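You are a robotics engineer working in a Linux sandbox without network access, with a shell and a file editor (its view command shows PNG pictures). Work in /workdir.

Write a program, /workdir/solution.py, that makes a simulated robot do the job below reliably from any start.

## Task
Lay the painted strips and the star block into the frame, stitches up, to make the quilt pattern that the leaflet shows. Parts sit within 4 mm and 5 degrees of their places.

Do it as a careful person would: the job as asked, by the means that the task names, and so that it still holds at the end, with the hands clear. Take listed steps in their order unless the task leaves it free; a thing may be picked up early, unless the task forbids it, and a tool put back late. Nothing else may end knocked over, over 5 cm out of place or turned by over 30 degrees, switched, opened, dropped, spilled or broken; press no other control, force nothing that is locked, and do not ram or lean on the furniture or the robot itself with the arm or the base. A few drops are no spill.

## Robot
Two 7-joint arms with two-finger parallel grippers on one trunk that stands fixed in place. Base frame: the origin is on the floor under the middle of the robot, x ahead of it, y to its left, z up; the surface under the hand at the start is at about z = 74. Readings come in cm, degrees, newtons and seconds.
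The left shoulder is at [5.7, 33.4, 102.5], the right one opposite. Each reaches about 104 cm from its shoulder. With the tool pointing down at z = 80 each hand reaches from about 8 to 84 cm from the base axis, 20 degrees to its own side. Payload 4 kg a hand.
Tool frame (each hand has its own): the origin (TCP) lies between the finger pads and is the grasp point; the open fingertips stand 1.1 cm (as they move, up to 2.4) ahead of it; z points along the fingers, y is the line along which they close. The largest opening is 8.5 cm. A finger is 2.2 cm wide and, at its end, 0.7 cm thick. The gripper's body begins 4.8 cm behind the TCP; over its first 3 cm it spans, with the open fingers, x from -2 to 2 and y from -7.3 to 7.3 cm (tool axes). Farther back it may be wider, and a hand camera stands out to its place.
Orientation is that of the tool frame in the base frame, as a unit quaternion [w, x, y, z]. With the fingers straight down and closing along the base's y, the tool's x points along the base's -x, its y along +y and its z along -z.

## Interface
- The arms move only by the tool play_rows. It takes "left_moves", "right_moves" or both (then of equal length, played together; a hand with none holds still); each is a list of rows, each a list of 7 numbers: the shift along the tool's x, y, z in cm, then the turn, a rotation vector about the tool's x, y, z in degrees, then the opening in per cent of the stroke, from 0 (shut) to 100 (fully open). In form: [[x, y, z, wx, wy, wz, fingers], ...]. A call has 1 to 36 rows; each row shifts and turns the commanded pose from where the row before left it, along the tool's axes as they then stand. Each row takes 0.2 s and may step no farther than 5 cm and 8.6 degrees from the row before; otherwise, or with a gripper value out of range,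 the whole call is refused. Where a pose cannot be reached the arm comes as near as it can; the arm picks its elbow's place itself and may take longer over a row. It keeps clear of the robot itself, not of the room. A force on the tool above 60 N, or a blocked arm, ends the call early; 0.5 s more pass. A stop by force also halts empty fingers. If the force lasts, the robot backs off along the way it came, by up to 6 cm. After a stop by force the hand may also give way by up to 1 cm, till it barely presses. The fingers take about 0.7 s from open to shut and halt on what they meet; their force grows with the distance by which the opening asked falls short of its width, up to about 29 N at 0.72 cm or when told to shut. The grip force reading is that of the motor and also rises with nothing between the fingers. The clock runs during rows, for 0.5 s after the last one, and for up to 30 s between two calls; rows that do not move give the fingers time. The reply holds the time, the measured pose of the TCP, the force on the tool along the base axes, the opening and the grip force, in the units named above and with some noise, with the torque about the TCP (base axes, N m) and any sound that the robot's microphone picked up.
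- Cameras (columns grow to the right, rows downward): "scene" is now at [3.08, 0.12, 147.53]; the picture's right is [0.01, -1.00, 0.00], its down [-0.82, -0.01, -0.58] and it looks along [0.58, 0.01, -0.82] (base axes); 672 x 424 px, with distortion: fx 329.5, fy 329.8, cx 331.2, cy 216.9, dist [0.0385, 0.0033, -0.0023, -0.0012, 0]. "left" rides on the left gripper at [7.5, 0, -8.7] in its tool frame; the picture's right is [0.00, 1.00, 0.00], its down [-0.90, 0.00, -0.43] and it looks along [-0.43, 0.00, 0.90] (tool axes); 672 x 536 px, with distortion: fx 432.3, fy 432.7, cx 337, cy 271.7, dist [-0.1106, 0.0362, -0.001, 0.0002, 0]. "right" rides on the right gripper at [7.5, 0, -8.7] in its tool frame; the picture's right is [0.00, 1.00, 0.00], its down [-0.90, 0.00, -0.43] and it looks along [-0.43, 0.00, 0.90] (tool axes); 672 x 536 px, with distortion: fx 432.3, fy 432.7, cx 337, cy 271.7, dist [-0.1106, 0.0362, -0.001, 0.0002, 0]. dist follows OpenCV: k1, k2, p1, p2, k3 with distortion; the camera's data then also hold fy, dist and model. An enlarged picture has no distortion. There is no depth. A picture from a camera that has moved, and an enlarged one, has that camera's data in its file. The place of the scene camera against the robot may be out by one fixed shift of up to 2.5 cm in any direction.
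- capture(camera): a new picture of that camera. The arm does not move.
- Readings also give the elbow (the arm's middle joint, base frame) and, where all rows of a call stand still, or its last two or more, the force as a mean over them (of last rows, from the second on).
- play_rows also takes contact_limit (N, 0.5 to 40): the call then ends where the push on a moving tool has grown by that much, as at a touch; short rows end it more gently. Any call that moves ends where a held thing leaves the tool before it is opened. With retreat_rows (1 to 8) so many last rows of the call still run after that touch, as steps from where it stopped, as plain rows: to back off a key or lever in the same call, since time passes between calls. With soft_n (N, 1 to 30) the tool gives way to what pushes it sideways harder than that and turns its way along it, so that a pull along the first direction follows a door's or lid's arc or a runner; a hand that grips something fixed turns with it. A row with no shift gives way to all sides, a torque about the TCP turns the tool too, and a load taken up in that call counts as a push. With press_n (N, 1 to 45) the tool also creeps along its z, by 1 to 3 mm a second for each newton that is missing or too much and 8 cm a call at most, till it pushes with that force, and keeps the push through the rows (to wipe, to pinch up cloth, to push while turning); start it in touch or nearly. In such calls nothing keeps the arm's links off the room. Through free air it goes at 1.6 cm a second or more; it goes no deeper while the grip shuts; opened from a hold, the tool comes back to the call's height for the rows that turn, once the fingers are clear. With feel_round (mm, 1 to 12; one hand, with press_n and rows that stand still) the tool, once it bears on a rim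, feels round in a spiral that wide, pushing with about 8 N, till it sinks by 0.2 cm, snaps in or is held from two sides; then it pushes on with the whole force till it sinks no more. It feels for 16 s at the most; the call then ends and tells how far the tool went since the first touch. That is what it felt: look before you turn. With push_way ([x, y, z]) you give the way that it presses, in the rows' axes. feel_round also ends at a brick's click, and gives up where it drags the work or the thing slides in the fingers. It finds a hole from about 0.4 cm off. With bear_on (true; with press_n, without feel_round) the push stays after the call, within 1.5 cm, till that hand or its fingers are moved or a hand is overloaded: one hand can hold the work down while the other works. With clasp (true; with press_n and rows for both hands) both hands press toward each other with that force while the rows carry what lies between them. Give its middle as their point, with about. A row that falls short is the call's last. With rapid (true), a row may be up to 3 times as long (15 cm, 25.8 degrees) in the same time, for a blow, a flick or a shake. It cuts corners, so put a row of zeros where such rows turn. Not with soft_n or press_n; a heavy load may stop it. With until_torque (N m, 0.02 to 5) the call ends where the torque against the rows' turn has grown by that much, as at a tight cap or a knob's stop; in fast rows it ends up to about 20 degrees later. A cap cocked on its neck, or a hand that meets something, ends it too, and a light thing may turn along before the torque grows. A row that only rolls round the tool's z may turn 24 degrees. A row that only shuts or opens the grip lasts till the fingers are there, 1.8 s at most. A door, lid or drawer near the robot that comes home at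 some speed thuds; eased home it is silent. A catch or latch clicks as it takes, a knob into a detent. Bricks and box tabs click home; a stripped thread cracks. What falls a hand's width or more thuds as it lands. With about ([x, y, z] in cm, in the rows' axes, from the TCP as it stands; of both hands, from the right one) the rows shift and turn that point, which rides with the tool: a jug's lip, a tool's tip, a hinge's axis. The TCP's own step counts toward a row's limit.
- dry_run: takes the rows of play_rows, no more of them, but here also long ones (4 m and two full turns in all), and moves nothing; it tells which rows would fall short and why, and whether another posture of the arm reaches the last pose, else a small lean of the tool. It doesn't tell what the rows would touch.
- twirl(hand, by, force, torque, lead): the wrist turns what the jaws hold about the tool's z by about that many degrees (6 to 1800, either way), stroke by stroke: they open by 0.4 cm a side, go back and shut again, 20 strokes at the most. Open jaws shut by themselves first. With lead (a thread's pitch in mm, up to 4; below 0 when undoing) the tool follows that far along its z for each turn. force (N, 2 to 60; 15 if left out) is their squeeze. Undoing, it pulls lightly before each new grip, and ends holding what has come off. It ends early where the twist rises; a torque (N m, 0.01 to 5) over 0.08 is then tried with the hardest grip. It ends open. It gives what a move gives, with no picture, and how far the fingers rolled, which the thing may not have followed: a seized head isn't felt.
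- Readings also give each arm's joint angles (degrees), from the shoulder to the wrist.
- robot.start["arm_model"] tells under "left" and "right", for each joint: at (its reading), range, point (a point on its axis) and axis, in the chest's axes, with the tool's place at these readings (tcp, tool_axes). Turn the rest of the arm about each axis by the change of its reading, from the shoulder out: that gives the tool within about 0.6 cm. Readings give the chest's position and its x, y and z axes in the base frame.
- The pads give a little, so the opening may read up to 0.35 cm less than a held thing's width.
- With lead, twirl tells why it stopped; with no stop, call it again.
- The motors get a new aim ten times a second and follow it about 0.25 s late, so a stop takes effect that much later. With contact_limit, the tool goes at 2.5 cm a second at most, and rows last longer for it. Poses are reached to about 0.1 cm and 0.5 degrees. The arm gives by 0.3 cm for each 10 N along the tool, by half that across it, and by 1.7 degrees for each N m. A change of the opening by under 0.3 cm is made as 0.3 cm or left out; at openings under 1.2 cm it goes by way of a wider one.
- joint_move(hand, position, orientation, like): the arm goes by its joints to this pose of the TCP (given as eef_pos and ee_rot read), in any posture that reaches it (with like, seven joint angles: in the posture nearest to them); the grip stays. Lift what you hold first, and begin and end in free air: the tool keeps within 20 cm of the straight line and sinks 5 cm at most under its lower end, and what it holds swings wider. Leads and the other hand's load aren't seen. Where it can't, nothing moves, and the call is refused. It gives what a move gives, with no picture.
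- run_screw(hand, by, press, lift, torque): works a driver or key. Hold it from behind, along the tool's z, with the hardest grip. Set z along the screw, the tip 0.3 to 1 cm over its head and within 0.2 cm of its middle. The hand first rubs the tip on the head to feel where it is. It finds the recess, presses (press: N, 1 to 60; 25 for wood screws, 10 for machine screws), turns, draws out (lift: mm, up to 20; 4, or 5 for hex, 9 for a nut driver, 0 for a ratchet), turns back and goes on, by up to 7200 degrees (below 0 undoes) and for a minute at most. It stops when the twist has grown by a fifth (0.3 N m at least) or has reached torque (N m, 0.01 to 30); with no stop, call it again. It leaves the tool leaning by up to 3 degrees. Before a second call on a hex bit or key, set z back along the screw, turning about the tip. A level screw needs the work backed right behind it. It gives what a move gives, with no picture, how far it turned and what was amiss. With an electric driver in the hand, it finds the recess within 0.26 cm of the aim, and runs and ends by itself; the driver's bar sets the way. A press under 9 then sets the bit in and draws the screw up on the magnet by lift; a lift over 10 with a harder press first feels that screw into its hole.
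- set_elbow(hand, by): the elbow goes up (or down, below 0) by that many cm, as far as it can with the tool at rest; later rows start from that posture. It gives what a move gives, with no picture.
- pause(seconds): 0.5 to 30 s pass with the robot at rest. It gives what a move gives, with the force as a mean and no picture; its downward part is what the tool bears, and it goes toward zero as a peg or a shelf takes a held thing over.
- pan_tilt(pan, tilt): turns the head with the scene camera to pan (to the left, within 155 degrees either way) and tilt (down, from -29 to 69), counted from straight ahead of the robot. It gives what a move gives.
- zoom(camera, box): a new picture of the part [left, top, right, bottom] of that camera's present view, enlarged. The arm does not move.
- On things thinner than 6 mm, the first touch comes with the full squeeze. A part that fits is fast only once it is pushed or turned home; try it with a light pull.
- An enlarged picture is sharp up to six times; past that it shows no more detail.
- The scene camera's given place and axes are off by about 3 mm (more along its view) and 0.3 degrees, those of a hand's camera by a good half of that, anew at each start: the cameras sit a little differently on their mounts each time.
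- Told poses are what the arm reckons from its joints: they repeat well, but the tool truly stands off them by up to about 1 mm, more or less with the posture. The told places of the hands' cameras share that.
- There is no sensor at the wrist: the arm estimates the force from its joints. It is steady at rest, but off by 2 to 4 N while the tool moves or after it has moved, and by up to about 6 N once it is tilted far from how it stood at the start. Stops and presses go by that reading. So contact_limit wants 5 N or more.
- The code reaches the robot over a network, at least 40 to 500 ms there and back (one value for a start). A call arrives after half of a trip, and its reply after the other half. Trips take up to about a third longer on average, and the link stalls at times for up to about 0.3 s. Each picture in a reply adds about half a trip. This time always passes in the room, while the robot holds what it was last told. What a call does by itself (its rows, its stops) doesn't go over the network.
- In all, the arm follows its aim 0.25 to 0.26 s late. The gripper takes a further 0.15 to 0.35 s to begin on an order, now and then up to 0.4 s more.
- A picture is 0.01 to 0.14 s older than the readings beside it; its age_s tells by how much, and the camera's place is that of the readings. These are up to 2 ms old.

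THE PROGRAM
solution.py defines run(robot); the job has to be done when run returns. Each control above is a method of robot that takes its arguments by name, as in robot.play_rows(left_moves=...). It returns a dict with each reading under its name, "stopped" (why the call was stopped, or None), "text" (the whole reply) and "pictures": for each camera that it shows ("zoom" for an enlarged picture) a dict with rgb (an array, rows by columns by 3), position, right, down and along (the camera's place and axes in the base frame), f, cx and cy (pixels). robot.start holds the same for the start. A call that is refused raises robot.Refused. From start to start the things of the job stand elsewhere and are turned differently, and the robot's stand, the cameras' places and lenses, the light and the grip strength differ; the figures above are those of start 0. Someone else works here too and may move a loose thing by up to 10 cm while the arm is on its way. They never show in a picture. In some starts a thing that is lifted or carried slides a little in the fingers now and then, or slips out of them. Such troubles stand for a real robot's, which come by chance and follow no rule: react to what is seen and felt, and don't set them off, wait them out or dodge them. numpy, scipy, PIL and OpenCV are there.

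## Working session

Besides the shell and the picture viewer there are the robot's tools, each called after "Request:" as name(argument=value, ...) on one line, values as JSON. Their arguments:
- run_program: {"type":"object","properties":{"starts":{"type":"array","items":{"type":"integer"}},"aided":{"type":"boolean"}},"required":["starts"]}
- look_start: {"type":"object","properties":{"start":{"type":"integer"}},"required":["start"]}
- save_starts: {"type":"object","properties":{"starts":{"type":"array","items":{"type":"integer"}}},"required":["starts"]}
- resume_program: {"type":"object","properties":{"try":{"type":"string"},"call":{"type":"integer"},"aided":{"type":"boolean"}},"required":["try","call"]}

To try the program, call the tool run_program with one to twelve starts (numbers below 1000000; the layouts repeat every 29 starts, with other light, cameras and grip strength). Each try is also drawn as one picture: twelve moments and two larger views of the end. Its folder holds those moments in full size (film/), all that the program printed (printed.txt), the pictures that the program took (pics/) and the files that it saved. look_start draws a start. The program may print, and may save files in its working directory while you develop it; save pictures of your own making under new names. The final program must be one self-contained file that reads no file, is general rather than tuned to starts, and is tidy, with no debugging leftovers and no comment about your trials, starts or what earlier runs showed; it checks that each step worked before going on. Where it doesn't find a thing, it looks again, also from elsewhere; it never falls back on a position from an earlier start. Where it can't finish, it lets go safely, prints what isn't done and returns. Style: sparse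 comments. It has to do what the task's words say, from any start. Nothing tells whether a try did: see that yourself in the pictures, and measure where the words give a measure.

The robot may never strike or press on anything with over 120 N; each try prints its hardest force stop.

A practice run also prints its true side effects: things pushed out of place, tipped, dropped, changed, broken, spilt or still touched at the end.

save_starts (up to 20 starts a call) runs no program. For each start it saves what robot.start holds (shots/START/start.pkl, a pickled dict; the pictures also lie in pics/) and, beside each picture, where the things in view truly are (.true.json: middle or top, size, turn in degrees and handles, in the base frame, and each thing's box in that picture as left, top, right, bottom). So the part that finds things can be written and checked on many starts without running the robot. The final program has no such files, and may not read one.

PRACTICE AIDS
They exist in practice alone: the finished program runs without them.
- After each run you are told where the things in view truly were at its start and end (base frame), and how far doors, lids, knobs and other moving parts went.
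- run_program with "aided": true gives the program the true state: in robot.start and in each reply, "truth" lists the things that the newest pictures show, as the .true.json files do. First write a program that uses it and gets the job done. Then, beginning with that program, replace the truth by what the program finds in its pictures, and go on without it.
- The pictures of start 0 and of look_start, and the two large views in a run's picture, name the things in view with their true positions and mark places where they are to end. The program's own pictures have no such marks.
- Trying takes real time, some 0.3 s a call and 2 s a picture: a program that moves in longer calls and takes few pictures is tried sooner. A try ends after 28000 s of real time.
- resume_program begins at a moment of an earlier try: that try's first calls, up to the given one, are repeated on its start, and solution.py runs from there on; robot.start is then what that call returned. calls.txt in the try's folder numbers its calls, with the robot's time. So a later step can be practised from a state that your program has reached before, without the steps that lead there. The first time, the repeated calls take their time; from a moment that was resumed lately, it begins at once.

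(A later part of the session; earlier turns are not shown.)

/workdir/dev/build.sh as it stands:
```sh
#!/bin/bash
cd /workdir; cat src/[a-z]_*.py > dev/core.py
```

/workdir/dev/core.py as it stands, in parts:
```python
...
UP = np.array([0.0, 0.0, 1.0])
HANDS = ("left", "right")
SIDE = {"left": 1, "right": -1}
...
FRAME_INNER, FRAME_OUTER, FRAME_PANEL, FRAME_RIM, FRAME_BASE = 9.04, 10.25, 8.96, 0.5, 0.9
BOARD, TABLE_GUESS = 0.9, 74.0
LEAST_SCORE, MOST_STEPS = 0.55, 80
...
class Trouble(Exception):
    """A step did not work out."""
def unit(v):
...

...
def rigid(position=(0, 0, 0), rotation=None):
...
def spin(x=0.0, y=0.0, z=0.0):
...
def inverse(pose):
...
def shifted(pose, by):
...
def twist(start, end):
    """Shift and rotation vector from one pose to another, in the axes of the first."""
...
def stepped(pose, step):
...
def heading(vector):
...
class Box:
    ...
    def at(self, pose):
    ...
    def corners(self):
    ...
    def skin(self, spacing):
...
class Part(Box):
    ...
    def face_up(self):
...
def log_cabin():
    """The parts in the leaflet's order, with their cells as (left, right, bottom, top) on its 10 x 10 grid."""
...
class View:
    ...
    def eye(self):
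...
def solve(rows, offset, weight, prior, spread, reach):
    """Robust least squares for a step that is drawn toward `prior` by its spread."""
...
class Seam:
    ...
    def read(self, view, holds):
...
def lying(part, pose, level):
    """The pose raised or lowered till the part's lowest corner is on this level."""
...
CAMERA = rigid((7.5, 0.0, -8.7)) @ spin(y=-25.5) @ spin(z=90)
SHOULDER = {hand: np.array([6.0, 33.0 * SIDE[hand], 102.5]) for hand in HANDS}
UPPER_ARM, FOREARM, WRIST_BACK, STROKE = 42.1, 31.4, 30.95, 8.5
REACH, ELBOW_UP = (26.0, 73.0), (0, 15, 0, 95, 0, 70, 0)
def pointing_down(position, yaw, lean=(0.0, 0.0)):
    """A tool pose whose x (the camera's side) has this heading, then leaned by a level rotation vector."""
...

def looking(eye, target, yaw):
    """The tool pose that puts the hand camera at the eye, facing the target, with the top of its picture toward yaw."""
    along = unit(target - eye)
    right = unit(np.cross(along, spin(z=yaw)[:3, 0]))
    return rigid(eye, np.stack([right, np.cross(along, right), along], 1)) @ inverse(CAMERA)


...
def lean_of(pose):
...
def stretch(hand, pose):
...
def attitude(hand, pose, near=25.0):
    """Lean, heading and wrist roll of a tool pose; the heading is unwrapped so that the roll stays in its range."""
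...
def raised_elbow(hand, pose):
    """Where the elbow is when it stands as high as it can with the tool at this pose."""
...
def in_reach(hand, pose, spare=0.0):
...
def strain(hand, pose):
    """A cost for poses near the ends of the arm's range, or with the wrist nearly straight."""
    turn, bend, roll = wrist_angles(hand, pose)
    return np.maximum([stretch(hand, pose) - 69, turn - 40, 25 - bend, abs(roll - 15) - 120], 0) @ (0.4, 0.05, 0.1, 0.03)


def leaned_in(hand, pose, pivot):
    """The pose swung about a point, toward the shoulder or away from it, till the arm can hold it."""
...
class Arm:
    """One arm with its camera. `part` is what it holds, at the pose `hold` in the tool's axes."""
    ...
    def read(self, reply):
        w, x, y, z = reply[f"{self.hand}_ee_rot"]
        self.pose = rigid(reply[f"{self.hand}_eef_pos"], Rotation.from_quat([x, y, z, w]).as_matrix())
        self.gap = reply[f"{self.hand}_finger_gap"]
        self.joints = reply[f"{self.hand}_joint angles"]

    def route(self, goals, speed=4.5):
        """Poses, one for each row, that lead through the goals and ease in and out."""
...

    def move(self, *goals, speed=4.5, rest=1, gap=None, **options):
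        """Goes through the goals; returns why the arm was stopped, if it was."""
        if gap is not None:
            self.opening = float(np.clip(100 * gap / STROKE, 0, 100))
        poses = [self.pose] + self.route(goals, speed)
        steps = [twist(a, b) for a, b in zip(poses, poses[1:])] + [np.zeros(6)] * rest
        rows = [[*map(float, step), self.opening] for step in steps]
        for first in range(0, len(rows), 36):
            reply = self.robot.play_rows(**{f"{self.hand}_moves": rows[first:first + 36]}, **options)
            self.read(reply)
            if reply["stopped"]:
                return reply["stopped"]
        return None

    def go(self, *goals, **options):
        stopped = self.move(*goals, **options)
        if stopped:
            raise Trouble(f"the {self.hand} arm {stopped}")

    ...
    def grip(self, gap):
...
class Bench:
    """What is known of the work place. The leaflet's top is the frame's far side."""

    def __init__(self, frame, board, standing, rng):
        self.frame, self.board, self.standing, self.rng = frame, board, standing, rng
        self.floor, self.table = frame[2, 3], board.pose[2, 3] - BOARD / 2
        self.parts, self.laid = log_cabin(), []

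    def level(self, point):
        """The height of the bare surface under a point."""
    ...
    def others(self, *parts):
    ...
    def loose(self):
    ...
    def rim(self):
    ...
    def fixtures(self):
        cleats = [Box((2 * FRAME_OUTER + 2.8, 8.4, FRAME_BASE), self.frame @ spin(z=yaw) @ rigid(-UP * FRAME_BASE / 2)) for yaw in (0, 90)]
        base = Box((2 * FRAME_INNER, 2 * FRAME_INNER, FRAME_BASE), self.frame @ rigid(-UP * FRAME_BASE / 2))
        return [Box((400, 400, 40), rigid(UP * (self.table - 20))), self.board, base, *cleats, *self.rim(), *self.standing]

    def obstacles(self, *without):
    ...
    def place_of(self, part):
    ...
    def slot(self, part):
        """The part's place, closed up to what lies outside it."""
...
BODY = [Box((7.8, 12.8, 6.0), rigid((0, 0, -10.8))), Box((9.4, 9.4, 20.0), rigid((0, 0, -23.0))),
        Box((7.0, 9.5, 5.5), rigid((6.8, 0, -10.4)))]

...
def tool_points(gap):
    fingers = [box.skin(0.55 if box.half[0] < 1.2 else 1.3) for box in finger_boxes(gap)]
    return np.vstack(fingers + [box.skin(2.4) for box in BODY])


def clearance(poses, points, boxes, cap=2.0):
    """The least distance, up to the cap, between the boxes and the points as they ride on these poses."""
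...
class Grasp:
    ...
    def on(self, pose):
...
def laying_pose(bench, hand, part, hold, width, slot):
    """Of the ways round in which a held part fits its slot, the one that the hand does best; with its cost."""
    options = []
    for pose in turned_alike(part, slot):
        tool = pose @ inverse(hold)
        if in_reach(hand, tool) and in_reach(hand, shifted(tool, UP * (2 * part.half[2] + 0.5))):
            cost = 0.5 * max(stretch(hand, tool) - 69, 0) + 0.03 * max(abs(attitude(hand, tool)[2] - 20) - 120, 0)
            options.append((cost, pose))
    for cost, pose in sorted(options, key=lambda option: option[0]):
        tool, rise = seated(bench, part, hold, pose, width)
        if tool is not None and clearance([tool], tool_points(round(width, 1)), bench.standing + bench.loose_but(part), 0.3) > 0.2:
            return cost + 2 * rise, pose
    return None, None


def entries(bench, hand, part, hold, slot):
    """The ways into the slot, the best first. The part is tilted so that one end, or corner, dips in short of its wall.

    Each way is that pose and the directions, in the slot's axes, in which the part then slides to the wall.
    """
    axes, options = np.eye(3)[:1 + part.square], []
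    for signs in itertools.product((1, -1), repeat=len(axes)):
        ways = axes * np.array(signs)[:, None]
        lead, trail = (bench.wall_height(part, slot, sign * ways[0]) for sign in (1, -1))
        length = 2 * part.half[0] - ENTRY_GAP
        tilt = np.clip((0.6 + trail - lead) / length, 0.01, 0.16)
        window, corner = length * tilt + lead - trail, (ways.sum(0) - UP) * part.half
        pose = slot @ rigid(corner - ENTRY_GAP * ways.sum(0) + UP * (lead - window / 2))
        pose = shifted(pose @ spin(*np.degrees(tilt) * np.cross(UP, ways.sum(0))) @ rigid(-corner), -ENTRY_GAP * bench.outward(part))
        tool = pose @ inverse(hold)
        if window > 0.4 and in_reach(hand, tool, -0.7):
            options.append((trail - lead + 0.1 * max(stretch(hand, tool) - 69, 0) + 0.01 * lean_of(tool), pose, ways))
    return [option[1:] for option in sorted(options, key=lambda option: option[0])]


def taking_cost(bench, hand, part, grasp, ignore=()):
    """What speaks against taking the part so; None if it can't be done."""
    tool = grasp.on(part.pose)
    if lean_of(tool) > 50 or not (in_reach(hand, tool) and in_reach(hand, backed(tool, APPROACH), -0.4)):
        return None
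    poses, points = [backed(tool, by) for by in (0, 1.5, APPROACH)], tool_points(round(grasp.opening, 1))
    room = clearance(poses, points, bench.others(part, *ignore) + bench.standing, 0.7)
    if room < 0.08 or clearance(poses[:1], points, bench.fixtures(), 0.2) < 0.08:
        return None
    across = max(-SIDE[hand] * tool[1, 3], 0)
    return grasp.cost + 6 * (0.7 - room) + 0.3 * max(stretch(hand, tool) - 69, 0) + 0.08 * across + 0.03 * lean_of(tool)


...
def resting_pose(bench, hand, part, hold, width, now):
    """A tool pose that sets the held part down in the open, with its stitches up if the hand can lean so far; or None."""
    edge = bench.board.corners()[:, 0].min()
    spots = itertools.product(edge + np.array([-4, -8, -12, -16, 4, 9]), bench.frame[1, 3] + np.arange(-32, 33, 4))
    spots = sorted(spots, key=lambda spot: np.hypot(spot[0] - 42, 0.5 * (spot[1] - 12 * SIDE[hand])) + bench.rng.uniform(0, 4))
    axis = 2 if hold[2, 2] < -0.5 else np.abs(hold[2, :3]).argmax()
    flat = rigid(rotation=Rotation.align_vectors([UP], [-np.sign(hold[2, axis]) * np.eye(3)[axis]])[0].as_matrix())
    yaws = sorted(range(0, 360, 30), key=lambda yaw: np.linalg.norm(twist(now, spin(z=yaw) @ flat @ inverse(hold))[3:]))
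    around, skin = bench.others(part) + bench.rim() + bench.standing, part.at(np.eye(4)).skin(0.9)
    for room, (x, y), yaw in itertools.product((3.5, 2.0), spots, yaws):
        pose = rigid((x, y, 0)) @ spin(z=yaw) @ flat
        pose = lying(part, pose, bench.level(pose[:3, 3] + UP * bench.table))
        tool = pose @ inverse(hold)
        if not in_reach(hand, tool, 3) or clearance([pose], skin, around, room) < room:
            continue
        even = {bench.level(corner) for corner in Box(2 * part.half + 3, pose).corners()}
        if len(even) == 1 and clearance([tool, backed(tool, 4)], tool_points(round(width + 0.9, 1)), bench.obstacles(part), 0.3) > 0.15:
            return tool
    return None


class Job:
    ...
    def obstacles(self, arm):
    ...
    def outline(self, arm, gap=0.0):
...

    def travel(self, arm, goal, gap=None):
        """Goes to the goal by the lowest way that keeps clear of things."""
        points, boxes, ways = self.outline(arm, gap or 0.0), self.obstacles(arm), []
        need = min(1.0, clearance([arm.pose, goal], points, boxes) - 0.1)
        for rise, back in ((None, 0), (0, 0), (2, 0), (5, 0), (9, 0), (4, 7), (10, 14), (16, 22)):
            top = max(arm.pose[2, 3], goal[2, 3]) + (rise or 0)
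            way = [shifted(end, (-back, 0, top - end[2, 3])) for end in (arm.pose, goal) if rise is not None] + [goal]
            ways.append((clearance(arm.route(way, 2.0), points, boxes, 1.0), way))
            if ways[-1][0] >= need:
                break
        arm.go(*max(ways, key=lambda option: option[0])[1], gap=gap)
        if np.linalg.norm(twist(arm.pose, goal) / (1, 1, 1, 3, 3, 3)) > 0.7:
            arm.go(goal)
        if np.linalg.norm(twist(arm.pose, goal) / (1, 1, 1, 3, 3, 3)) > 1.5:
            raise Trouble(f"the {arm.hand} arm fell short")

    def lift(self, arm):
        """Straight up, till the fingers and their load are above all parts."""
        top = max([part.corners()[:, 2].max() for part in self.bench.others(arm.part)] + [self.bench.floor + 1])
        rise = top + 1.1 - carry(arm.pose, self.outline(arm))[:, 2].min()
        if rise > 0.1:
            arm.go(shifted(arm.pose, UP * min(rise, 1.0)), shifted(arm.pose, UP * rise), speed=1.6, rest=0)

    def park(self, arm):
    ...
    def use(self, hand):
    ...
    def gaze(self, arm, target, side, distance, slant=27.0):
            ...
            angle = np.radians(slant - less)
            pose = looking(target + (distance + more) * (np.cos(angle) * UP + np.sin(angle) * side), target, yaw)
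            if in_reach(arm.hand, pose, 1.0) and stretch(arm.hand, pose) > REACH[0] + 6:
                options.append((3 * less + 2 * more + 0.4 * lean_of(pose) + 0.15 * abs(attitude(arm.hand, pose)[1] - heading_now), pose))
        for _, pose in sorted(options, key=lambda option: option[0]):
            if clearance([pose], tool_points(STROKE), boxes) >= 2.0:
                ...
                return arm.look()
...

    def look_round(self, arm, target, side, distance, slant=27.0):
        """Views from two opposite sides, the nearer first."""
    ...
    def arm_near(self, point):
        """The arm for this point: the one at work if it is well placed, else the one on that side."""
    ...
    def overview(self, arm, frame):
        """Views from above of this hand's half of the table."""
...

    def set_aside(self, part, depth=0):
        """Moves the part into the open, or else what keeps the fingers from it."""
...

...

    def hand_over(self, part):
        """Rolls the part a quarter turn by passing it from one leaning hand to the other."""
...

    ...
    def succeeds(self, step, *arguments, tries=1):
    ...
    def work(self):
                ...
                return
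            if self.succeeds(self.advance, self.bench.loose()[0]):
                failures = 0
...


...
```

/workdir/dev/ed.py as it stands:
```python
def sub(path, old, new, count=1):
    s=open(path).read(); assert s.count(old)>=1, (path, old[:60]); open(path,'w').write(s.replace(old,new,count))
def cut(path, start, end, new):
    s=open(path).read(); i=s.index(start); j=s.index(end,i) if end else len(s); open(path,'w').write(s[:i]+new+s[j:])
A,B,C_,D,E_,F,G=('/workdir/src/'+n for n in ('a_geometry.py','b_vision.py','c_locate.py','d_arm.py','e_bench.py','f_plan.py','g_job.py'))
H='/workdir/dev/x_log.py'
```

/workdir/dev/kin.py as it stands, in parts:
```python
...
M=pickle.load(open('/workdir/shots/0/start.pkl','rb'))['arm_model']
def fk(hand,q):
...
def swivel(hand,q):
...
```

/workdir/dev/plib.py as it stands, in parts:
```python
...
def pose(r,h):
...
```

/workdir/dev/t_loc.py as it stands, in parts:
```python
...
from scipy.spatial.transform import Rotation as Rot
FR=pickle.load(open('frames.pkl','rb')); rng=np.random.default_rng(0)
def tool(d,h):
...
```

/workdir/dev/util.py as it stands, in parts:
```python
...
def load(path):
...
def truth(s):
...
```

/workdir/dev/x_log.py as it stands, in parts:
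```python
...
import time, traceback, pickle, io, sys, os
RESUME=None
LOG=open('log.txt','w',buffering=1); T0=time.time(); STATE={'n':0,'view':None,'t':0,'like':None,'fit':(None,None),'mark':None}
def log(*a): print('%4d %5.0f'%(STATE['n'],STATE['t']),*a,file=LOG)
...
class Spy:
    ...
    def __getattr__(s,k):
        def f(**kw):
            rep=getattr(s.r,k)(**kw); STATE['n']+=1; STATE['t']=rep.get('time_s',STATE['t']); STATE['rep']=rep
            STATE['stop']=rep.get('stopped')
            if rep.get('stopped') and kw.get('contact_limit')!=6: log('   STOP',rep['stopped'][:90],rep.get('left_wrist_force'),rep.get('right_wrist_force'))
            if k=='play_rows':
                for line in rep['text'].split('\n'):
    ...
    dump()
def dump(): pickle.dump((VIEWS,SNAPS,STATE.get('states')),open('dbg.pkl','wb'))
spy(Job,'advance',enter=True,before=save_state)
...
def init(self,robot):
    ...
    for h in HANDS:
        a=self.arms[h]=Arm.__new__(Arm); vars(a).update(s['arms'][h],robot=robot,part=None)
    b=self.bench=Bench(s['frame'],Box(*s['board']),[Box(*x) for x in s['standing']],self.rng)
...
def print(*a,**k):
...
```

```bash
cd /workdir/dev; cat > /tmp/e2.py <<'E'
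from ed import *
sub(D,'''    return np.maximum([stretch(hand, pose) - 69, turn - 40, 25 - bend, abs(roll - 15) - 120], 0) @ (0.4, 0.05, 0.1, 0.03)''',
'''    return np.maximum([stretch(hand, pose) - 69, turn - 40, abs(bend - 62) - 38, abs(roll - 15) - 120], 0) @ (0.4, 0.05, 0.12, 0.03)''')
sub(D,'''        self.joints = reply[f"{self.hand}_joint angles"]
''','''        self.joints, self.elbow = reply[f"{self.hand}_joint angles"], np.array(reply[f"{self.hand}_elbow"])
''')
cut(D,'    def move(self','    def go(self','''    def move(self, *goals, speed=4.5, rest=1, gap=None, far=False, **options):
        """Goes through the goals; returns why the arm was stopped, if it was. Far moves keep the elbow from swinging out."""
        if gap is not None:
            self.opening = float(np.clip(100 * gap / STROKE, 0, 100))
        poses = [self.pose] + self.route(goals, speed)
        steps = [twist(a, b) for a, b in zip(poses, poses[1:])] + [np.zeros(6)] * rest
        rows = np.c_[steps, [self.opening] * len(steps)]
        for batch in np.array_split(rows, np.ceil(len(rows) / (15 if far else 36))):
            if far and np.linalg.norm(self.elbow - raised_elbow(self.hand, self.pose)) > 7:
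                self.read(self.robot.set_elbow(hand=self.hand, by=20))
            reply = self.robot.play_rows(**{f"{self.hand}_moves": batch.tolist()}, **options)
            self.read(reply)
            if reply["stopped"]:
                return reply["stopped"]
        return None

    def unwind(self, pose):
        """Takes the plain posture at this pose, which must be in free air."""
        x, y, z, w = Rotation.from_matrix(pose[:3, :3]).as_quat().tolist()
        self.read(self.robot.joint_move(hand=self.hand, position=pose[:3, 3].tolist(), orientation=[w, x, y, z], like=list(ELBOW_UP)))

    def is_off(self, goal):
        return np.linalg.norm(twist(self.pose, goal) / (1, 1, 1, 3, 3, 3))

''')
sub(E_,'''        self.parts, self.laid = log_cabin(), []
''','''        self.parts, self.laid, self.whim = log_cabin(), [], 0.0

    def chance(self):
        """A random cost, so that a choice that failed is not made again and again."""
        return self.rng.uniform(0, self.whim)
''')
sub(E_,'''        return [Box((400, 400, 40), rigid(UP * (self.table - 20))), self.board,''','''        bounds = [Box((400, 40, 200), self.frame @ rigid((0, side * (WORK_WIDTH / 2 + 20), 0))) for side in (1, -1)]
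        return [Box((400, 400, 40), rigid(UP * (self.table - 20))), *bounds, self.board,''')
sub(A,'BOARD, TABLE_GUESS = 0.9, 74.0','BOARD, TABLE_GUESS, WORK_WIDTH = 0.9, 74.0, 132.0')
sub(F,'''        Box((7.0, 9.5, 5.5), rigid((6.8, 0, -10.4)))]''','''        Box((7.0, 9.5, 5.5), rigid((6.8, 0, -10.4))), Box((12, 12, 12), rigid((0, 0, -WRIST_BACK)))]''')
sub(F,'''[box.skin(2.4) for box in BODY]''','''[box.skin(2.4) for box in BODY[:-1]] + [BODY[-1].skin(6.0)]''')
sub(F,'''            cost = 0.5 * max(stretch(hand, tool) - 69, 0) + 0.03 * max(abs(attitude(hand, tool)[2] - 20) - 120, 0)
            options.append((cost, pose))''','''            options.append((strain(hand, tool), pose))''')
sub(F,'0.1 * max(stretch(hand, tool) - 69, 0) + 0.01','0.25 * strain(hand, tool) + 0.01')
sub(F,'0.3 * max(stretch(hand, tool) - 69, 0) + 0.08 * across + 0.03 * lean_of(tool)','strain(hand, tool) + 0.08 * across + 0.03 * lean_of(tool) + bench.chance()')
sub(F,'for room, (x, y), yaw in itertools.product((3.5, 2.0), spots, yaws):','for (room, most), (x, y), yaw in itertools.product(((3.5, 0.6), (2.0, 3.0)), spots, yaws):')
sub(F,'if not in_reach(hand, tool, 3) or clearance','if not in_reach(hand, tool, 3) or strain(hand, tool) > most or clearance')
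cut(G,'    def travel(','    def lift(','''    def fly(self, arm, goal, gap=None):
        """Goes to the goal by the lowest way that keeps clear of things. Returns whether it got there."""
        points, boxes, ways = self.outline(arm, gap or 0.0), self.obstacles(arm), []
        need = min(1.0, clearance([arm.pose, goal], points, boxes) - 0.1)
        for rise, inward in ((None, 0), (0, 0), (2, 0), (5, 0), (9, 0), (4, 0.2), (10, 0.45), (16, 0.8)):
            aloft = np.r_[open_air(arm.hand)[:2, 3], max(arm.pose[2, 3], goal[2, 3]) + (rise or 0)]
            way = [shifted(end, (aloft - end[:3, 3]) * (inward, inward, 1)) for end in (arm.pose, goal) if rise is not None] + [goal]
            ways.append((clearance(arm.route(way, 2.0), points, boxes, 1.0), way))
            if ways[-1][0] >= need:
                break
        arm.go(*max(ways, key=lambda option: option[0])[1], gap=gap, far=True)
        if arm.is_off(goal) > 0.7:
            arm.go(goal, far=True)
        return arm.is_off(goal) < 1.5

    def travel(self, arm, goal, gap=None):
        for tangled in (abs(arm.joints[4]) > 120, True):
            if tangled:
                self.fly(arm, open_air(arm.hand))
                arm.unwind(open_air(arm.hand))
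            if self.fly(arm, goal, gap):
                return
        raise Trouble(f"the {arm.hand} arm fell short")

''')
sub(D,'def looking(','''def open_air(hand):
    return pointing_down((45, 20 * SIDE[hand], 104), 0)


def looking(''')
cut(G,'            if in_reach(arm.hand, pose, 1.0) and','        for _, pose in sorted(options','''            if lean_of(pose) < 34 and in_reach(arm.hand, pose, 1.0):
                effort = 0.4 * lean_of(pose) + 0.12 * abs(attitude(arm.hand, pose)[1] - heading_now) + 6 * strain(arm.hand, pose)
                options.append((3 * less + 2 * more + effort + 5 * self.bench.chance(), pose))
''')
sub(G,'''            if self.succeeds(self.advance, self.bench.loose()[0]):''','''            self.bench.whim = 1.0 * failures
            if self.succeeds(self.advance, self.bench.loose()[0]):''')
sub(H,"STATE['stop']=rep.get('stopped')","STATE['stop']=rep.get('stopped')\n            if 'left_elbow' in rep: MOVES.append((STATE['n'],k,{a:np.array(b,'f4') for a,b in kw.items() if a.endswith('moves')},rep['left_joint angles'],rep['right_joint angles']))\n            if k=='joint_move': log('   UNWIND',kw['hand'])")
sub(H,"RESUME=None","RESUME=None\nMOVES=[]")
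sub(H,"open('dbg.pkl','wb'))","open('dbg.pkl','wb')); pickle.dump(MOVES,open('moves.pkl','wb'))")
sub(H,"vars(a).update(s['arms'][h],robot=robot,part=None)","vars(a).update(s['arms'][h],robot=robot,part=None); a.elbow=getattr(a,'elbow',raised_elbow(h,a.pose))")
E
python3 - < /tmp/e2.py; ./build.sh; python3 -m pyflakes core.py; cat t_plan.py; cat sv.py | head -30
```

```text
from sv import *
import time
for s in (0,1,7,18,24,21,12,5):
    o,V=loadsv(s); fr=o['right'][0]; rng=np.random.default_rng(0); fr=C.levelled(fr)
    b=C.find_board(V['sur'],fr); st=C.find_leaflet(V['sur']+V['cal'],b,rng)+C.find_clutter(V['sur'],fr,b)
    B=C.Bench(fr,b,st,rng); B.search_all(V['sur']); t0=time.time(); out=[]
    pickle.dump((fr,b.pose,b.half,[(x.pose,x.half) for x in st],[p.pose for p in B.parts]),open(f'/tmp/bench{s}.pkl','wb'))
    for p in B.parts:
        if p.pose is None: out.append('?')
        elif not p.face_up(): out.append('side')
        else:
            pl=C.plan_laying(B,p); out.append('-' if pl is None else '%s%.0f'%(pl[0][0],C.lean_of(pl[1].tool)))
        p.pose=B.place_of(p); B.laid.append(p)
    print(s,b.half.round(1),[(x.pose[:2,3].round().tolist(),x.half[:2].round().tolist()) for x in st[1:]],' '.join(out),'%.0fs'%(time.time()-t0))
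from util import *
import core as C
def loadsv(s,run='007'):
    o=pickle.load(open(f'/workdir/runs/{run}_start{s}/survey.pkl','rb'))
    V={'cal':[],'sur':[]}
    for tag,h,p,tool,gap in o['log']: V[tag].append(C.View(p,o[h][2],o[h][1],tool,gap))
    return o,V
def mont(ims,n,size=None,path='/tmp/a.png'):
    ims=[(cv2.resize(i,size,interpolation=cv2.INTER_AREA) if size else i).astype('u1') for i in ims]
    while len(ims)%n: ims.append(ims[0]*0)
    cv2.imwrite(path,np.vstack([np.hstack(ims[i:i+n]) for i in range(0,len(ims),n)]))
python3.13: No module named pyflakes
```

```bash
cd /workdir/dev; cat > fake.py <<'E'
# kinematic stand-in for the robot: runs the job's logic on true poses
import sys,time,json,pickle
import core as C
from kin import *
from util import truth
FR=pickle.load(open('frames.pkl','rb'))
S0=list(pickle.load(open('/workdir/runs/012_start47/dbg.pkl','rb'))[2].values())[0]
RNG={h:np.array(M[h]['range']) for h in HANDS}
def ik(hand,q,P,n=3):
    q=np.array(q,float); r=RNG[hand]
    for _ in range(n):
        T,p,a=fk(hand,q); J=np.vstack([np.cross(a,T[:3,3]-p).T/100,a.T])
        e=np.r_[(P[:3,3]-T[:3,3])/100,Rotation.from_matrix(P[:3,:3]@T[:3,:3].T).as_rotvec()]
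        if np.abs(e).max()<3e-4: break
        for _ in range(2):
            d=np.degrees(J.T@np.linalg.solve(J@J.T+2e-4*np.eye(6),e)); bad=(q+d<r[:,0])|(q+d>r[:,1])
            if not bad.any(): break
            J=J*~bad
        q=np.clip(q+d*min(1,15/np.abs(d).max()),r[:,0],r[:,1])
    return q
class Fake:
    class Refused(Exception): pass
    def __init__(s,n):
        st=pickle.load(open(f'/workdir/shots/{n}/start.pkl','rb')); s.start=st
        s.q={h:np.array(st[h+'_joint angles']) for h in HANDS}; s.cmd={h:fk(h,s.q[h])[0] for h in HANDS}; s.gap={h:8.5 for h in HANDS}
        s.t=0; s.calls=0; s.low=(0,''); s.elb=0; s.unw=0; s.tag=''; s.sw=0
    def reply(s):
        r={'stopped':None}; s.calls+=1; s.t+=.6
        for h in HANDS:
            T,p,_=fk(h,s.q[h]); x,y,z,w=Rotation.from_matrix(T[:3,:3]).as_quat()
            r.update({h+'_eef_pos':T[:3,3],h+'_ee_rot':[w,x,y,z],h+'_finger_gap':s.gap[h],h+'_joint angles':s.q[h],h+'_elbow':p[3]})
        return r
    def play_rows(s,**k):
        for h in HANDS:
            for row in k.get(h+'_moves',[]):
                assert np.linalg.norm(row[:3])<=5 and np.linalg.norm(row[3:6])<=8.6,row
                s.cmd[h]=stepped(s.cmd[h],np.array(row[:6])); s.q[h]=ik(h,s.q[h],s.cmd[h],4); s.gap[h]=row[6]*.085; s.t+=.2
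                if h=='right':
                    p=fk(h,s.q[h])[1]; s.low=min(s.low,(round(min(p[3,1]-7.3,p[5,1]-6),1),s.tag))
        return s.reply()
    def set_elbow(s,hand,by):
        s.elb+=1; s.t+=1
        for _ in range(60):
            sw=swivel(hand,s.q[hand])
            if abs(sw)<12: break
            T,p,a=fk(hand,s.q[hand]); n=np.linalg.svd(np.vstack([np.cross(a,T[:3,3]-p).T/100,a.T]))[2][6]*3
            q=min((s.q[hand]+n,s.q[hand]-n),key=lambda q:abs(swivel(hand,q)))
            if (q<RNG[hand][:,0]).any() or (q>RNG[hand][:,1]).any(): break
            s.q[hand]=ik(hand,q,T)
        return s.reply()
    def joint_move(s,hand,position,orientation,like):
        s.unw+=1; s.t+=15; s.cmd[hand]=open_air(hand); s.q[hand]=ik(hand,like,s.cmd[hand],30); print('   unwind',hand,s.tag); return s.reply()
class Sim(C.Job):
    def survey(s):
        for a in s.arms.values(): s.park(a)
        f=FR[s.n]; f=rigid((*(f[:2,3] if np.ndim(f)==2 else f[:2]),75.8)); sh=f@inverse(S0['frame'])
        b=s.bench=Bench(f,Box(S0['board'][0],sh@S0['board'][1]),[Box(x[0],sh@x[1]) for x in S0['standing']],s.rng); T=truth(s.n)
        for p in b.parts:
            t=T.get(p.name)
            if t: p.pose=rigid(t['centre'])@spin(z=t['yaw'])@spin(x=90*(t['tilt']>60)*s.rng.choice((1,-1))); p.pose=lying(p,p.pose,t['foot_top_z'][0]+(0.9 if 2<t['tilt']<60 and t['foot_top_z'][0]<74.5 else 0))
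        for p in b.parts:
            while p.pose is None:
                x=f[:3,3]+(s.rng.uniform(-22,17),s.rng.uniform(-40,40),0); pose=lying(p,rigid(x)@spin(z=s.rng.uniform(0,360)),b.level(x))
                if clearance([pose],p.at(np.eye(4)).skin(1),b.others()+b.rim()+b.standing)>1.5: p.pose=pose
        if s.wild:
            for p in b.parts:
                for _ in range(20*(s.rng.random()<s.wild)):
                    x=p.pose[:3,3]+(*s.rng.uniform(-7,7,2),0); pose=rigid(x)@spin(z=s.rng.uniform(0,360))@spin(x=90*s.rng.integers(4)*(s.rng.random()<.6)); pose=lying(p,pose,max(b.level(c) for c in p.at(pose).corners()))
                    if clearance([pose],p.at(np.eye(4)).skin(1),b.others(p)+b.rim()+b.standing)>0.3 and x[0]<f[0,3]+22: p.pose=pose; break
        for h in HANDS:
            arm=s.use(h); m=f[:3,3]; out=heading(m-SHOULDER[h])
            for roll,height in ((0,19),(-90,9),(90,9),(170,19)): s.travel(arm,leaned_in(h,pointing_down(m+UP*height,out-SIDE[h]*roll),m))
            s.travel(arm,leaned_in(h,looking(m+(-10,13*SIDE[h],36),m+(26,0,13),180),m))
            s.travel(arm,pointing_down(m+UP*10,out-SIDE[h]*90)); s.overview(arm,f)
    def survey_again(s): [s.overview(s.use(h),s.bench.frame) for h in HANDS]
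    def inspect(s,part):
        s.robot.tag='inspect '+part.name; pose=part.pose; t=pose[:3,3]; arm=s.arm_near(t)
        side=np.cross(UP,pose[:3,0 if abs(pose[2,0])<.7 else 1]); v=s.look_round(arm,t,side,23,27 if part.face_up() else 33)
        s.slants.append(round(min(abs(unit(e-t)@unit(side)) for e in v),2)); s.robot.tag='handle '+part.name
    def close_on(s,arm,part,grasp,*a):
        arm.go(grasp.on(part.pose),speed=1); arm.grip(grasp.width); arm.part,arm.width,arm.hold=part,grasp.width,inverse(grasp.tool)
        if arm.is_off(grasp.on(part.pose))>.4: print('   off at grasp',part.name,np.array(arm.joints))
    def check_hold(s,*a): pass
    def enter(s,arm,seam,slot,rise,entry,ways):
        arm.go(entry@inverse(arm.hold),speed=1); arm.go(slot@inverse(arm.hold),speed=1)
        if arm.is_off(slot@inverse(arm.hold))>.4: print('   off in slot',arm.part.name,np.array(arm.joints))
        return True
    def review(s,new):
        s.robot.tag='review'; b=s.bench; m=b.frame[:3,3]; s.look_round(s.arm_near(m),m+UP,b.place_of(new)[:3,1],27,20); new.pose=b.slot(new); b.laid.append(new)
for n in ('tip_up','hand_over','set_aside'):
    def mk(n):
        old=getattr(C.Job,n)
        def f(s,part,*a):
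            r=old(s,part,*a); s.did.append(n[0].upper() if r is not False else n[0]); return r
        setattr(Sim,n,f)
    mk(n)
C.Arm.look=lambda s,**k:(s.pose@CAMERA)[:3,3]; C.Arm.slide=lambda *a:None; C.Seam=lambda *a:None
wild=float(sys.argv[1])
for n in map(int,sys.argv[2:]):
    t=time.time(); r=Fake(n%29); j=Sim(r); j.n=n%29; j.rng=np.random.default_rng(n); j.wild=wild; j.did=[]; j.slants=[]; j.work()
    print(n,'laid',len(j.bench.laid),''.join(j.did),'t %.0f calls %d elb %d'%(r.t,r.calls,r.elb),'wall %.0f'%(r.low[0]-j.bench.frame[1,3]+69),r.low[1],'slant',sorted(j.slants)[:3],'(%.0fs)'%(time.time()-t),flush=True)
E
python3 -c "
import pickle;F=pickle.load(open('frames.pkl','rb'));print(type(F),F[0])"; timeout 500 python3 fake.py 0 18 12
```

```text
<class 'dict'> (np.float64(57.800000000000324), np.float64(-0.40000000000010516))
18 laid 17 S t 971 calls 450 elb 39 wall 6 inspect long teal strip slant [np.float64(0.0), np.float64(0.19), np.float64(0.33)] (11s)
12 laid 17 SStHS t 1128 calls 517 elb 65 wall 17 handle short cream strip slant [np.float64(0.19), np.float64(0.32), np.float64(0.33)] (12s)
```

```bash
cd /workdir/dev; sed -i 's/s.slants.append(round(min(abs(unit(e-t)@unit(side)) for e in v),2))/s.slants.append(float(round(min(abs(unit(e-t)@unit(side)) for e in v),2)))/' fake.py; export OMP_NUM_THREADS=1 OPENBLAS_NUM_THREADS=1; (python3 fake.py 0 $(seq 0 14) > /tmp/f1.txt 2>&1 &  python3 fake.py 0 $(seq 15 28) > /tmp/f2.txt 2>&1; wait); cat /tmp/f1.txt /tmp/f2.txt
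```

```text
0 laid 17 tH t 1002 calls 465 elb 62 wall 9 inspect long green strip slant [0.19, 0.19, 0.19] (10s)
   unwind left handle short orange strip
1 laid 17 tHT t 1049 calls 479 elb 53 wall 7 handle short orange strip slant [0.33, 0.33, 0.33] (13s)
   unwind left 
2 laid 17  t 940 calls 431 elb 41 wall 9 inspect short blue strip slant [0.19, 0.33, 0.33] (9s)
3 laid 17  t 935 calls 431 elb 43 wall 12 inspect long teal strip slant [0.32, 0.33, 0.33] (9s)
4 laid 17 S t 978 calls 453 elb 49 wall 17  slant [0.19, 0.33, 0.33] (10s)
5 laid 17 SS t 985 calls 455 elb 44 wall 7 inspect short blue strip slant [0.0, 0.19, 0.19] (11s)
6 laid 17 S t 960 calls 449 elb 47 wall 9 inspect long green strip slant [0.19, 0.33, 0.33] (11s)
7 laid 17 ST t 1023 calls 465 elb 47 wall 16 inspect short green strip slant [0.33, 0.33, 0.45] (11s)
8 laid 17 S t 917 calls 428 elb 40 wall 9 inspect long teal strip slant [0.19, 0.19, 0.19] (10s)
9 laid 17 S t 927 calls 429 elb 41 wall 5 inspect long teal strip slant [0.0, 0.19, 0.33] (10s)
10 laid 17 thStHS t 1027 calls 478 elb 50 wall 4 handle short green strip slant [0.0, 0.19, 0.19] (12s)
11 laid 17  t 924 calls 431 elb 33 wall 8 inspect short cream strip slant [0.19, 0.19, 0.19] (10s)
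12 laid 17 SStHS t 1128 calls 517 elb 65 wall 17 handle short cream strip slant [0.19, 0.32, 0.33] (13s)
13 laid 17 SthStHSS t 1132 calls 520 elb 46 wall 3 handle short yellow strip slant [0.0, 0.19, 0.33] (13s)
14 laid 17 S t 925 calls 428 elb 35 wall 10 inspect short cream strip slant [0.19, 0.33, 0.33] (11s)
15 laid 17  t 901 calls 412 elb 39 wall 9 inspect short green strip slant [0.33, 0.33, 0.33] (10s)
16 laid 17 SS t 954 calls 445 elb 51 wall 17 inspect short blue strip slant [0.33, 0.33, 0.33] (11s)
17 laid 17 S t 978 calls 451 elb 47 wall 11 inspect long green strip slant [0.33, 0.33, 0.45] (10s)
18 laid 17 S t 971 calls 450 elb 39 wall 6 inspect long teal strip slant [0.0, 0.19, 0.33] (10s)
19 laid 17 S t 979 calls 452 elb 48 wall 17  slant [0.19, 0.33, 0.33] (11s)
20 laid 17 S t 970 calls 443 elb 35 wall 20 inspect short green strip slant [0.19, 0.19, 0.19] (11s)
   unwind left inspect long green strip
21 laid 17 tHS t 1041 calls 474 elb 44 wall 13 inspect long teal strip slant [0.19, 0.33, 0.33] (11s)
22 laid 17  t 943 calls 436 elb 54 wall 13 inspect long green strip slant [0.19, 0.33, 0.33] (10s)
23 laid 17 tH t 1014 calls 468 elb 53 wall 11 inspect long teal strip slant [0.19, 0.29, 0.33] (11s)
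24 laid 17 SStH t 1042 calls 480 elb 46 wall 11 handle short white strip slant [0.19, 0.19, 0.19] (11s)
25 laid 17  t 925 calls 427 elb 49 wall 16 inspect long green strip slant [0.19, 0.33, 0.33] (10s)
26 laid 17  t 926 calls 431 elb 42 wall 8  slant [0.19, 0.33, 0.33] (11s)
27 laid 17  t 887 calls 420 elb 45 wall 18 handle short blue strip slant [0.19, 0.32, 0.45] (10s)
28 laid 17 S t 957 calls 440 elb 38 wall 17 inspect long green strip slant [0.19, 0.33, 0.33] (10s)
```

```bash
cd /workdir/dev; sed -i 's/min(p\[3,1\]-7.3,p\[5,1\]-6)/p[3,1]-7.3/' fake.py; export OMP_NUM_THREADS=1 OPENBLAS_NUM_THREADS=1; (timeout 550 python3 fake.py 0.35 $(seq 29 43) > /tmp/f1.txt 2>&1 &  timeout 550 python3 fake.py 0.35 $(seq 44 57) > /tmp/f2.txt 2>&1; wait); cat /tmp/f1.txt /tmp/f2.txt | uniq -c | cut -c1-170
```

```text
      1    unwind left inspect short blue strip
      1    unwind right handle short yellow strip
      1 29 laid 17 tHtHtHSSS t 1296 calls 580 elb 73 wall 8 inspect long teal strip slant [0.19, 0.33, 0.33] (15s)
      1    unwind right inspect long yellow strip
      1    unwind right inspect short yellow strip
      1    unwind left handle long teal strip
      1 30 laid 17 thStHtHtHtHtHtHT t 1524 calls 684 elb 95 wall 3 handle long yellow strip slant [0.19, 0.29, 0.29] (18s)
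      1    unwind left 
      1 31 laid 17  t 948 calls 438 elb 40 wall 19  slant [0.19, 0.33, 0.33] (10s)
      1    unwind right handle short yellow strip
      1 32 laid 17 thStHtHtHtHtHTTT t 1497 calls 681 elb 95 wall 3 handle short yellow strip slant [0.29, 0.33, 0.33] (16s)
      1    unwind right inspect long blue strip
      1    unwind right handle long orange strip
      1 33 laid 17 tHtHStHtH t 1298 calls 586 elb 73 wall 3 handle long orange strip slant [0.29, 0.33, 0.33] (14s)
      1 34 laid 17 tHtHStHtHSStHT t 1415 calls 650 elb 80 wall 9 handle star block slant [0.19, 0.19, 0.19] (16s)
      1 35 laid 17 tHtHtHtHtHtHtHTT t 1479 calls 689 elb 82 wall 12 inspect long green strip slant [0.29, 0.33, 0.33] (16s)
      1    unwind left handle long green strip
      1 36 laid 17 tHtHT t 1117 calls 507 elb 55 wall 14 handle long teal strip slant [0.33, 0.33, 0.45] (12s)
      1 37 laid 17 tHtHthStHtHtHST t 1391 calls 644 elb 85 wall 6 handle short green strip slant [0.1, 0.32, 0.33] (15s)
      1 38 laid 17 SSthST t 1079 calls 497 elb 53 wall 4 inspect long teal strip slant [0.0, 0.1, 0.19] (12s)
      1 39 laid 17 tHtHthST t 1134 calls 523 elb 56 wall 4 handle long blue strip slant [0.19, 0.29, 0.33] (12s)
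      1 40 laid 17 tHtHtHtHtHT t 1307 calls 609 elb 62 wall -1 handle long blue strip slant [0.1, 0.19, 0.19] (13s)
      1 41 laid 17 StHtHtHTS t 1271 calls 581 elb 71 wall 9 handle long brown strip slant [0.19, 0.33, 0.33] (14s)
      1 42 laid 17 SthStHStHtHtHtHStHT t 1493 calls 686 elb 77 wall 3 handle short brown strip slant [0.19, 0.33, 0.33] (17s)
      1 43 laid 17 tHtHtHStHtH t 1244 calls 580 elb 57 wall 9 handle long blue strip slant [0.19, 0.32, 0.33] (13s)
      1    unwind right inspect short blue strip
      1 44 laid 17 tHtHtHtHtHtH t 1382 calls 625 elb 85 wall 13 handle short blue strip slant [0.29, 0.29, 0.33] (15s)
      1    unwind right inspect short yellow strip
      1    unwind right inspect long orange strip
      1 45 laid 17 tHtHtHT t 1210 calls 545 elb 63 wall 8 handle long orange strip slant [0.33, 0.33, 0.33] (13s)
      1    unwind left inspect short green strip
      1 46 laid 17 tHtHtHtHtHT t 1312 calls 599 elb 74 wall 2 handle long orange strip slant [0.19, 0.33, 0.42] (14s)
      1 47 laid 17 S t 950 calls 443 elb 38 wall 5 inspect long teal strip slant [0.0, 0.19, 0.33] (11s)
      1    unwind right inspect long cream strip
      1 48 laid 17 tHtHtHT t 1222 calls 551 elb 67 wall 3 handle long cream strip slant [0.19, 0.19, 0.29] (13s)
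      1 49 laid 17 tHtH t 1060 calls 489 elb 44 wall 17 handle long green strip slant [0.19, 0.19, 0.33] (12s)
      1    unwind right inspect long yellow strip
      1 50 laid 17 tHStHTtH t 1260 calls 573 elb 67 wall 13 inspect long teal strip slant [0.19, 0.29, 0.33] (14s)
      1    unwind left inspect long blue strip
      1    unwind right handle long green strip
      1 51 laid 17 tHtHtHtHT t 1305 calls 591 elb 76 wall 3 handle long green strip slant [0.1, 0.19, 0.19] (14s)
      1 52 laid 17 tH t 1023 calls 475 elb 55 wall 14 handle long teal strip slant [0.19, 0.29, 0.33] (11s)
      1 53 laid 17 StHthStHtH t 1204 calls 551 elb 55 wall 14 handle long yellow strip slant [0.19, 0.19, 0.19] (13s)
      1 54 laid 17 tHtHtHTtH t 1248 calls 572 elb 74 wall 3 handle short white strip slant [0.19, 0.33, 0.45] (13s)
      1    unwind left inspect long cream strip
      1 55 laid 17 tHtHtHtHtH t 1286 calls 588 elb 68 wall -2 handle long teal strip slant [0.19, 0.19, 0.19] (14s)
      1 56 laid 17 tHtHT t 1095 calls 504 elb 49 wall 9 handle short white strip slant [0.19, 0.29, 0.33] (12s)
      1 57 laid 17 tHtHtHtHT t 1255 calls 581 elb 68 wall 9 handle long cream strip slant [0.19, 0.29, 0.33] (13s)
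```

```bash
cd /workdir/dev; sed -i "s/^                if h=='right':/                if h=='right' and os.environ.get('V') and fk(h,s.q[h])[1][3,1]<-float(os.environ['V']): T,p,_=fk(h,s.q[h]); print(s.calls,s.tag,s.q[h],T[:3,3],np.array(attitude(h,T)[0]),p[3],raised_elbow(h,T),np.array(wrist_angles(h,T)))\n&/; s/^import sys,/import os,sys,/" fake.py; python3 -c "
import pickle;F=pickle.load(open('frames.pkl','rb'));print(F[55%29],F[40%29])"; V=49 python3 fake.py 0.35 55 | cut -c1-220 | head -40;  V=51 python3 fake.py 0.35 40 | cut -c1-220 | head -30
```

```text
(np.float64(58.20000000000033), np.float64(9.799999999999855)) (np.float64(63.0000000000004), np.float64(9.399999999999864))
172 handle short green strip [-29.6  48.5 -62.4 130.9 -11.4   6.2 175. ] [35.8 -4.5 87.5] [45.  0.] [ 32.6 -49.1 130.8] [ 26.2 -28.5 139.2] [ 83.7  44.  243.8]
172 handle short green strip [-33.6  46.5 -64.4 130.7 -11.3   9.9 175. ] [35.8 -5.8 88.8] [45.  0.] [ 30.6 -50.4 131.8] [ 24.7 -29.7 140. ] [ 78.8  45.2 240.2]
172 handle short green strip [-38.4  44.5 -67.  130.3 -11.2  14.4 175. ] [35.8 -7.4 90.4] [45.  0.] [ 28.2 -51.8 132.9] [ 23.  -30.9 140.9] [ 73.3  47.1 236.3]
172 handle short green strip [-42.7  42.9 -69.5 129.7 -11.   18.4 175. ] [35.8 -8.8 91.8] [45.  0.] [ 26.1 -52.9 133.7] [ 21.5 -31.8 141.6] [ 68.8  49.1 233. ]
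172 handle short green strip [-46.1  41.9 -71.4 129.1 -10.8  21.6 175. ] [35.8 -9.8 92.8] [45.  0.] [ 24.5 -53.6 134.2] [ 20.4 -32.4 142.1] [ 65.6  50.9 230.8]
174 handle short green strip [-46.9  40.1 -70.8 128.7 -12.4  23.4 172.7] [ 35.8 -10.5  93. ] [44.  0.] [ 23.5 -53.1 135.1] [ 19.8 -32.5 142.3] [ 63.5  50.9 225.1]
174 handle short green strip [-47.6  38.3 -70.2 128.3 -13.9  25.3 170.4] [ 35.8 -11.2  93.2] [43.1  0. ] [ 22.5 -52.6 135.9] [ 19.2 -32.7 142.5] [ 61.3  51.1 219.4]
174 handle short green strip [-48.4  36.4 -69.5 127.9 -15.3  27.3 168. ] [ 35.8 -11.9  93.4] [42.1  0. ] [ 21.6 -51.9 136.7] [ 18.6 -32.8 142.7] [ 59.2  51.3 213.7]
174 handle short green strip [-49.   34.5 -68.6 127.4 -16.6  29.3 165.4] [ 35.8 -12.6  93.6] [41.  0.] [ 20.6 -51.2 137.5] [ 18.  -33.  142.8] [ 57.   51.5 207.8]
174 handle short green strip [-49.7  32.5 -67.6 126.9 -17.9  31.4 162.7] [ 35.8 -13.4  93.8] [40.  0.] [ 19.6 -50.5 138.3] [ 17.5 -33.1 143. ] [ 54.8  51.9 201.8]
174 handle short green strip [-50.2  30.4 -66.4 126.4 -19.   33.6 159.9] [ 35.8 -14.2  94.1] [38.9  0. ] [ 18.6 -49.6 139.1] [ 16.9 -33.2 143.2] [ 52.5  52.2 195.6]
   unwind left inspect long cream strip
342 handle long teal strip [-30.4  48.1 -62.8 130.9 -11.3   6.9 174.9] [35.8 -4.7 87.8] [45.  0.] [ 32.2 -49.4 131. ] [ 25.9 -28.8 139.4] [ 82.7  44.2 243.1]
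342 handle long teal strip [-34.4  46.2 -64.9 130.7 -11.2  10.7 174.9] [35.8 -6.1 89.1] [45.  0.] [ 30.2 -50.7 132. ] [ 24.5 -29.9 140.2] [ 77.8  45.5 239.5]
342 handle long teal strip [-39.3  44.2 -67.5 130.2 -11.1  15.2 175. ] [35.8 -7.7 90.7] [45.  0.] [ 27.8 -52.  133.1] [ 22.7 -31.1 141.1] [ 72.4  47.5 235.6]
342 handle long teal strip [-43.6  42.6 -70.  129.5 -10.9  19.3 175. ] [35.8 -9.  92.1] [45.  0.] [ 25.7 -53.1 133.8] [ 21.2 -31.9 141.7] [ 67.9  49.6 232.4]
342 handle long teal strip [-46.9  41.6 -71.9 128.9 -10.8  22.4 175. ] [ 35.8 -10.1  93.1] [45.  0.] [ 24.1 -53.8 134.4] [ 20.1 -32.5 142.2] [ 64.8  51.4 230.2]
344 handle long teal strip [-47.8  39.8 -71.3 128.5 -12.3  24.2 172.7] [ 35.8 -10.8  93.3] [44.  0.] [ 23.1 -53.3 135.2] [ 19.5 -32.7 142.4] [ 62.7  51.5 224.6]
344 handle long teal strip [-48.5  38.  -70.7 128.1 -13.8  26.1 170.4] [ 35.8 -11.5  93.5] [43.1  0. ] [ 22.1 -52.7 136. ] [ 18.9 -32.8 142.6] [ 60.6  51.6 218.9]
344 handle long teal strip [-49.2  36.2 -69.9 127.7 -15.2  28.1 168. ] [ 35.8 -12.2  93.7] [42.1  0. ] [ 21.2 -52.1 136.8] [ 18.4 -33.  142.7] [ 58.5  51.8 213.2]
344 handle long teal strip [-49.9  34.3 -69.1 127.2 -16.5  30.1 165.4] [ 35.8 -12.9  93.9] [41.  0.] [ 20.2 -51.4 137.6] [ 17.8 -33.1 142.9] [ 56.3  52.1 207.4]
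344 handle long teal strip [-50.5  32.3 -68.1 126.7 -17.7  32.2 162.7] [ 35.8 -13.6  94.1] [40.  0.] [ 19.2 -50.6 138.4] [ 17.2 -33.2 143.1] [ 54.2  52.4 201.4]
344 handle long teal strip [-51.1  30.2 -66.9 126.2 -18.8  34.3 159.8] [ 35.8 -14.4  94.3] [38.9  0. ] [ 18.3 -49.7 139.1] [ 16.6 -33.3 143.2] [ 52.   52.8 195.3]
55 laid 17 tHtHtHtHtH t 1286 calls 588 elb 68 wall -2 handle long teal strip slant [0.19, 0.19, 0.19] (14s)
57 handle long blue strip [-44.3  38.6 -65.6 123.  -15.1  29.  172.6] [ 38.9 -11.3  93.3] [43.1 -0. ] [ 23.8 -51.7 135.7] [ 21.1 -32.8 141.8] [ 59.3  52.6 216.6]
57 handle long blue strip [-44.3  41.3 -67.7 123.2 -11.1  27.  172.6] [ 39.  -10.6  93.1] [44. -0.] [ 24.9 -52.8 134.5] [ 21.7 -32.6 141.6] [ 61.2  52.4 222.1]
57 handle long blue strip [-44.1  43.8 -69.4 123.4  -7.2  25.2 172.6] [39.  -9.9 92.9] [45. -0.] [ 25.9 -53.7 133.3] [ 22.2 -32.4 141.3] [ 63.2  52.4 227.5]
57 handle long blue strip [-44.1  43.8 -69.4 123.4  -7.2  25.2 172.6] [39.  -9.9 92.9] [45. -0.] [ 25.9 -53.7 133.3] [ 22.2 -32.4 141.3] [ 63.2  52.4 227.5]
58 handle long blue strip [-41.6  44.7 -68.  124.   -7.   22.7 172.3] [39. -9. 92.] [45. -0.] [ 27.2 -53.1 132.8] [ 23.1 -31.9 141. ] [ 65.5  50.8 229.1]
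58 handle long blue strip [-38.2  45.9 -66.1 124.5  -6.7  19.4 171.9] [39.  -7.8 90.8] [45. -0.] [ 28.9 -52.2 132.2] [ 24.3 -31.2 140.4] [ 68.9  49.  231.5]
58 handle long blue strip [-34.4  47.5 -64.  124.9  -6.4  15.8 171.5] [39.  -6.4 89.4] [45. -0.] [ 30.8 -51.1 131.4] [ 25.6 -30.2 139.6] [ 72.9  47.1 234.4]
260 handle short cream strip [-36.4  46.1 -64.2 123.3  -8.8  19.5 174.2] [39.8 -7.4 90.4] [45. -0.] [ 29.6 -51.5 132.1] [ 25.1 -30.9 140. ] [ 69.3  48.7 231.3]
260 handle short cream strip [-40.   44.6 -66.1 122.7  -9.   23.  174.5] [39.8 -8.8 91.8] [45. -0.] [ 27.7 -52.4 132.9] [ 23.8 -31.8 140.6] [ 65.6  50.8 228.8]
260 handle short cream strip [-42.8  43.5 -67.5 122.2  -9.2  25.8 174.8] [39.8 -9.8 92.8] [45. -0.] [ 26.3 -53.1 133.4] [ 22.8 -32.3 141.1] [ 63.   52.5 227. ]
262 handle short cream strip [-43.3  41.8 -66.8 122.  -10.7  27.4 172.4] [ 39.7 -10.5  93. ] [44. -0.] [ 25.5 -52.6 134.3] [ 22.2 -32.5 141.3] [ 61.1  52.5 221.6]
262 handle short cream strip [-43.8  40.  -66.  121.8 -12.2  29.  169.9] [ 39.6 -11.2  93.2] [43.1 -0. ] [ 24.6 -52.1 135.1] [ 21.7 -32.7 141.6] [ 59.2  52.6 216.2]
262 handle short cream strip [-44.2  38.2 -65.1 121.5 -13.5  30.6 167.3] [ 39.6 -11.9  93.4] [42.1 -0. ] [ 23.7 -51.5 135.9] [ 21.1 -32.8 141.8] [ 57.3  52.8 210.7]
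316 handle long teal strip [-37.2  45.9 -64.6 123.2  -8.6  20.2 174. ] [39.8 -7.7 90.7] [45. -0.] [ 29.2 -51.7 132.2] [ 24.8 -31.1 140.1] [ 68.5  49.1 230.8]
316 handle long teal strip [-40.8  44.4 -66.6 122.6  -8.8  23.8 174.3] [39.8 -9.1 92.1] [45. -0.] [ 27.4 -52.7 133. ] [ 23.5 -31.9 140.8] [ 64.9  51.2 228.3]
316 handle long teal strip [-43.5  43.3 -68.  122.   -9.   26.5 174.6] [ 39.8 -10.1  93.1] [45. -0.] [ 26.  -53.3 133.5] [ 22.6 -32.5 141.2] [ 62.3  52.9 226.5]
318 handle long teal strip [-44.1  41.6 -67.3 121.8 -10.5  28.1 172.2] [ 39.7 -10.8  93.3] [44. -0.] [ 25.1 -52.8 134.3] [ 22.  -32.7 141.4] [ 60.5  53.  221.1]
318 handle long teal strip [-44.6  39.8 -66.5 121.6 -11.9  29.7 169.7] [ 39.7 -11.5  93.5] [43.1 -0. ] [ 24.2 -52.3 135.2] [ 21.4 -32.8 141.7] [ 58.6  53.1 215.8]
318 handle long teal strip [-45.   38.  -65.6 121.3 -13.2  31.3 167.1] [ 39.6 -12.2  93.7] [42.1 -0. ] [ 23.4 -51.7 136. ] [ 20.9 -33.  141.9] [ 56.7  53.3 210.3]
318 handle long teal strip [-45.4  36.2 -64.5 121.1 -14.5  33.  164.4] [ 39.5 -12.9  93.9] [41. -0.] [ 22.5 -51.  136.8] [ 20.3 -33.1 142.1] [ 54.8  53.5 204.7]
40 laid 17 tHtHtHtHtHT t 1307 calls 609 elb 62 wall -1 handle long blue strip slant [0.1, 0.19, 0.19] (14s)
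```

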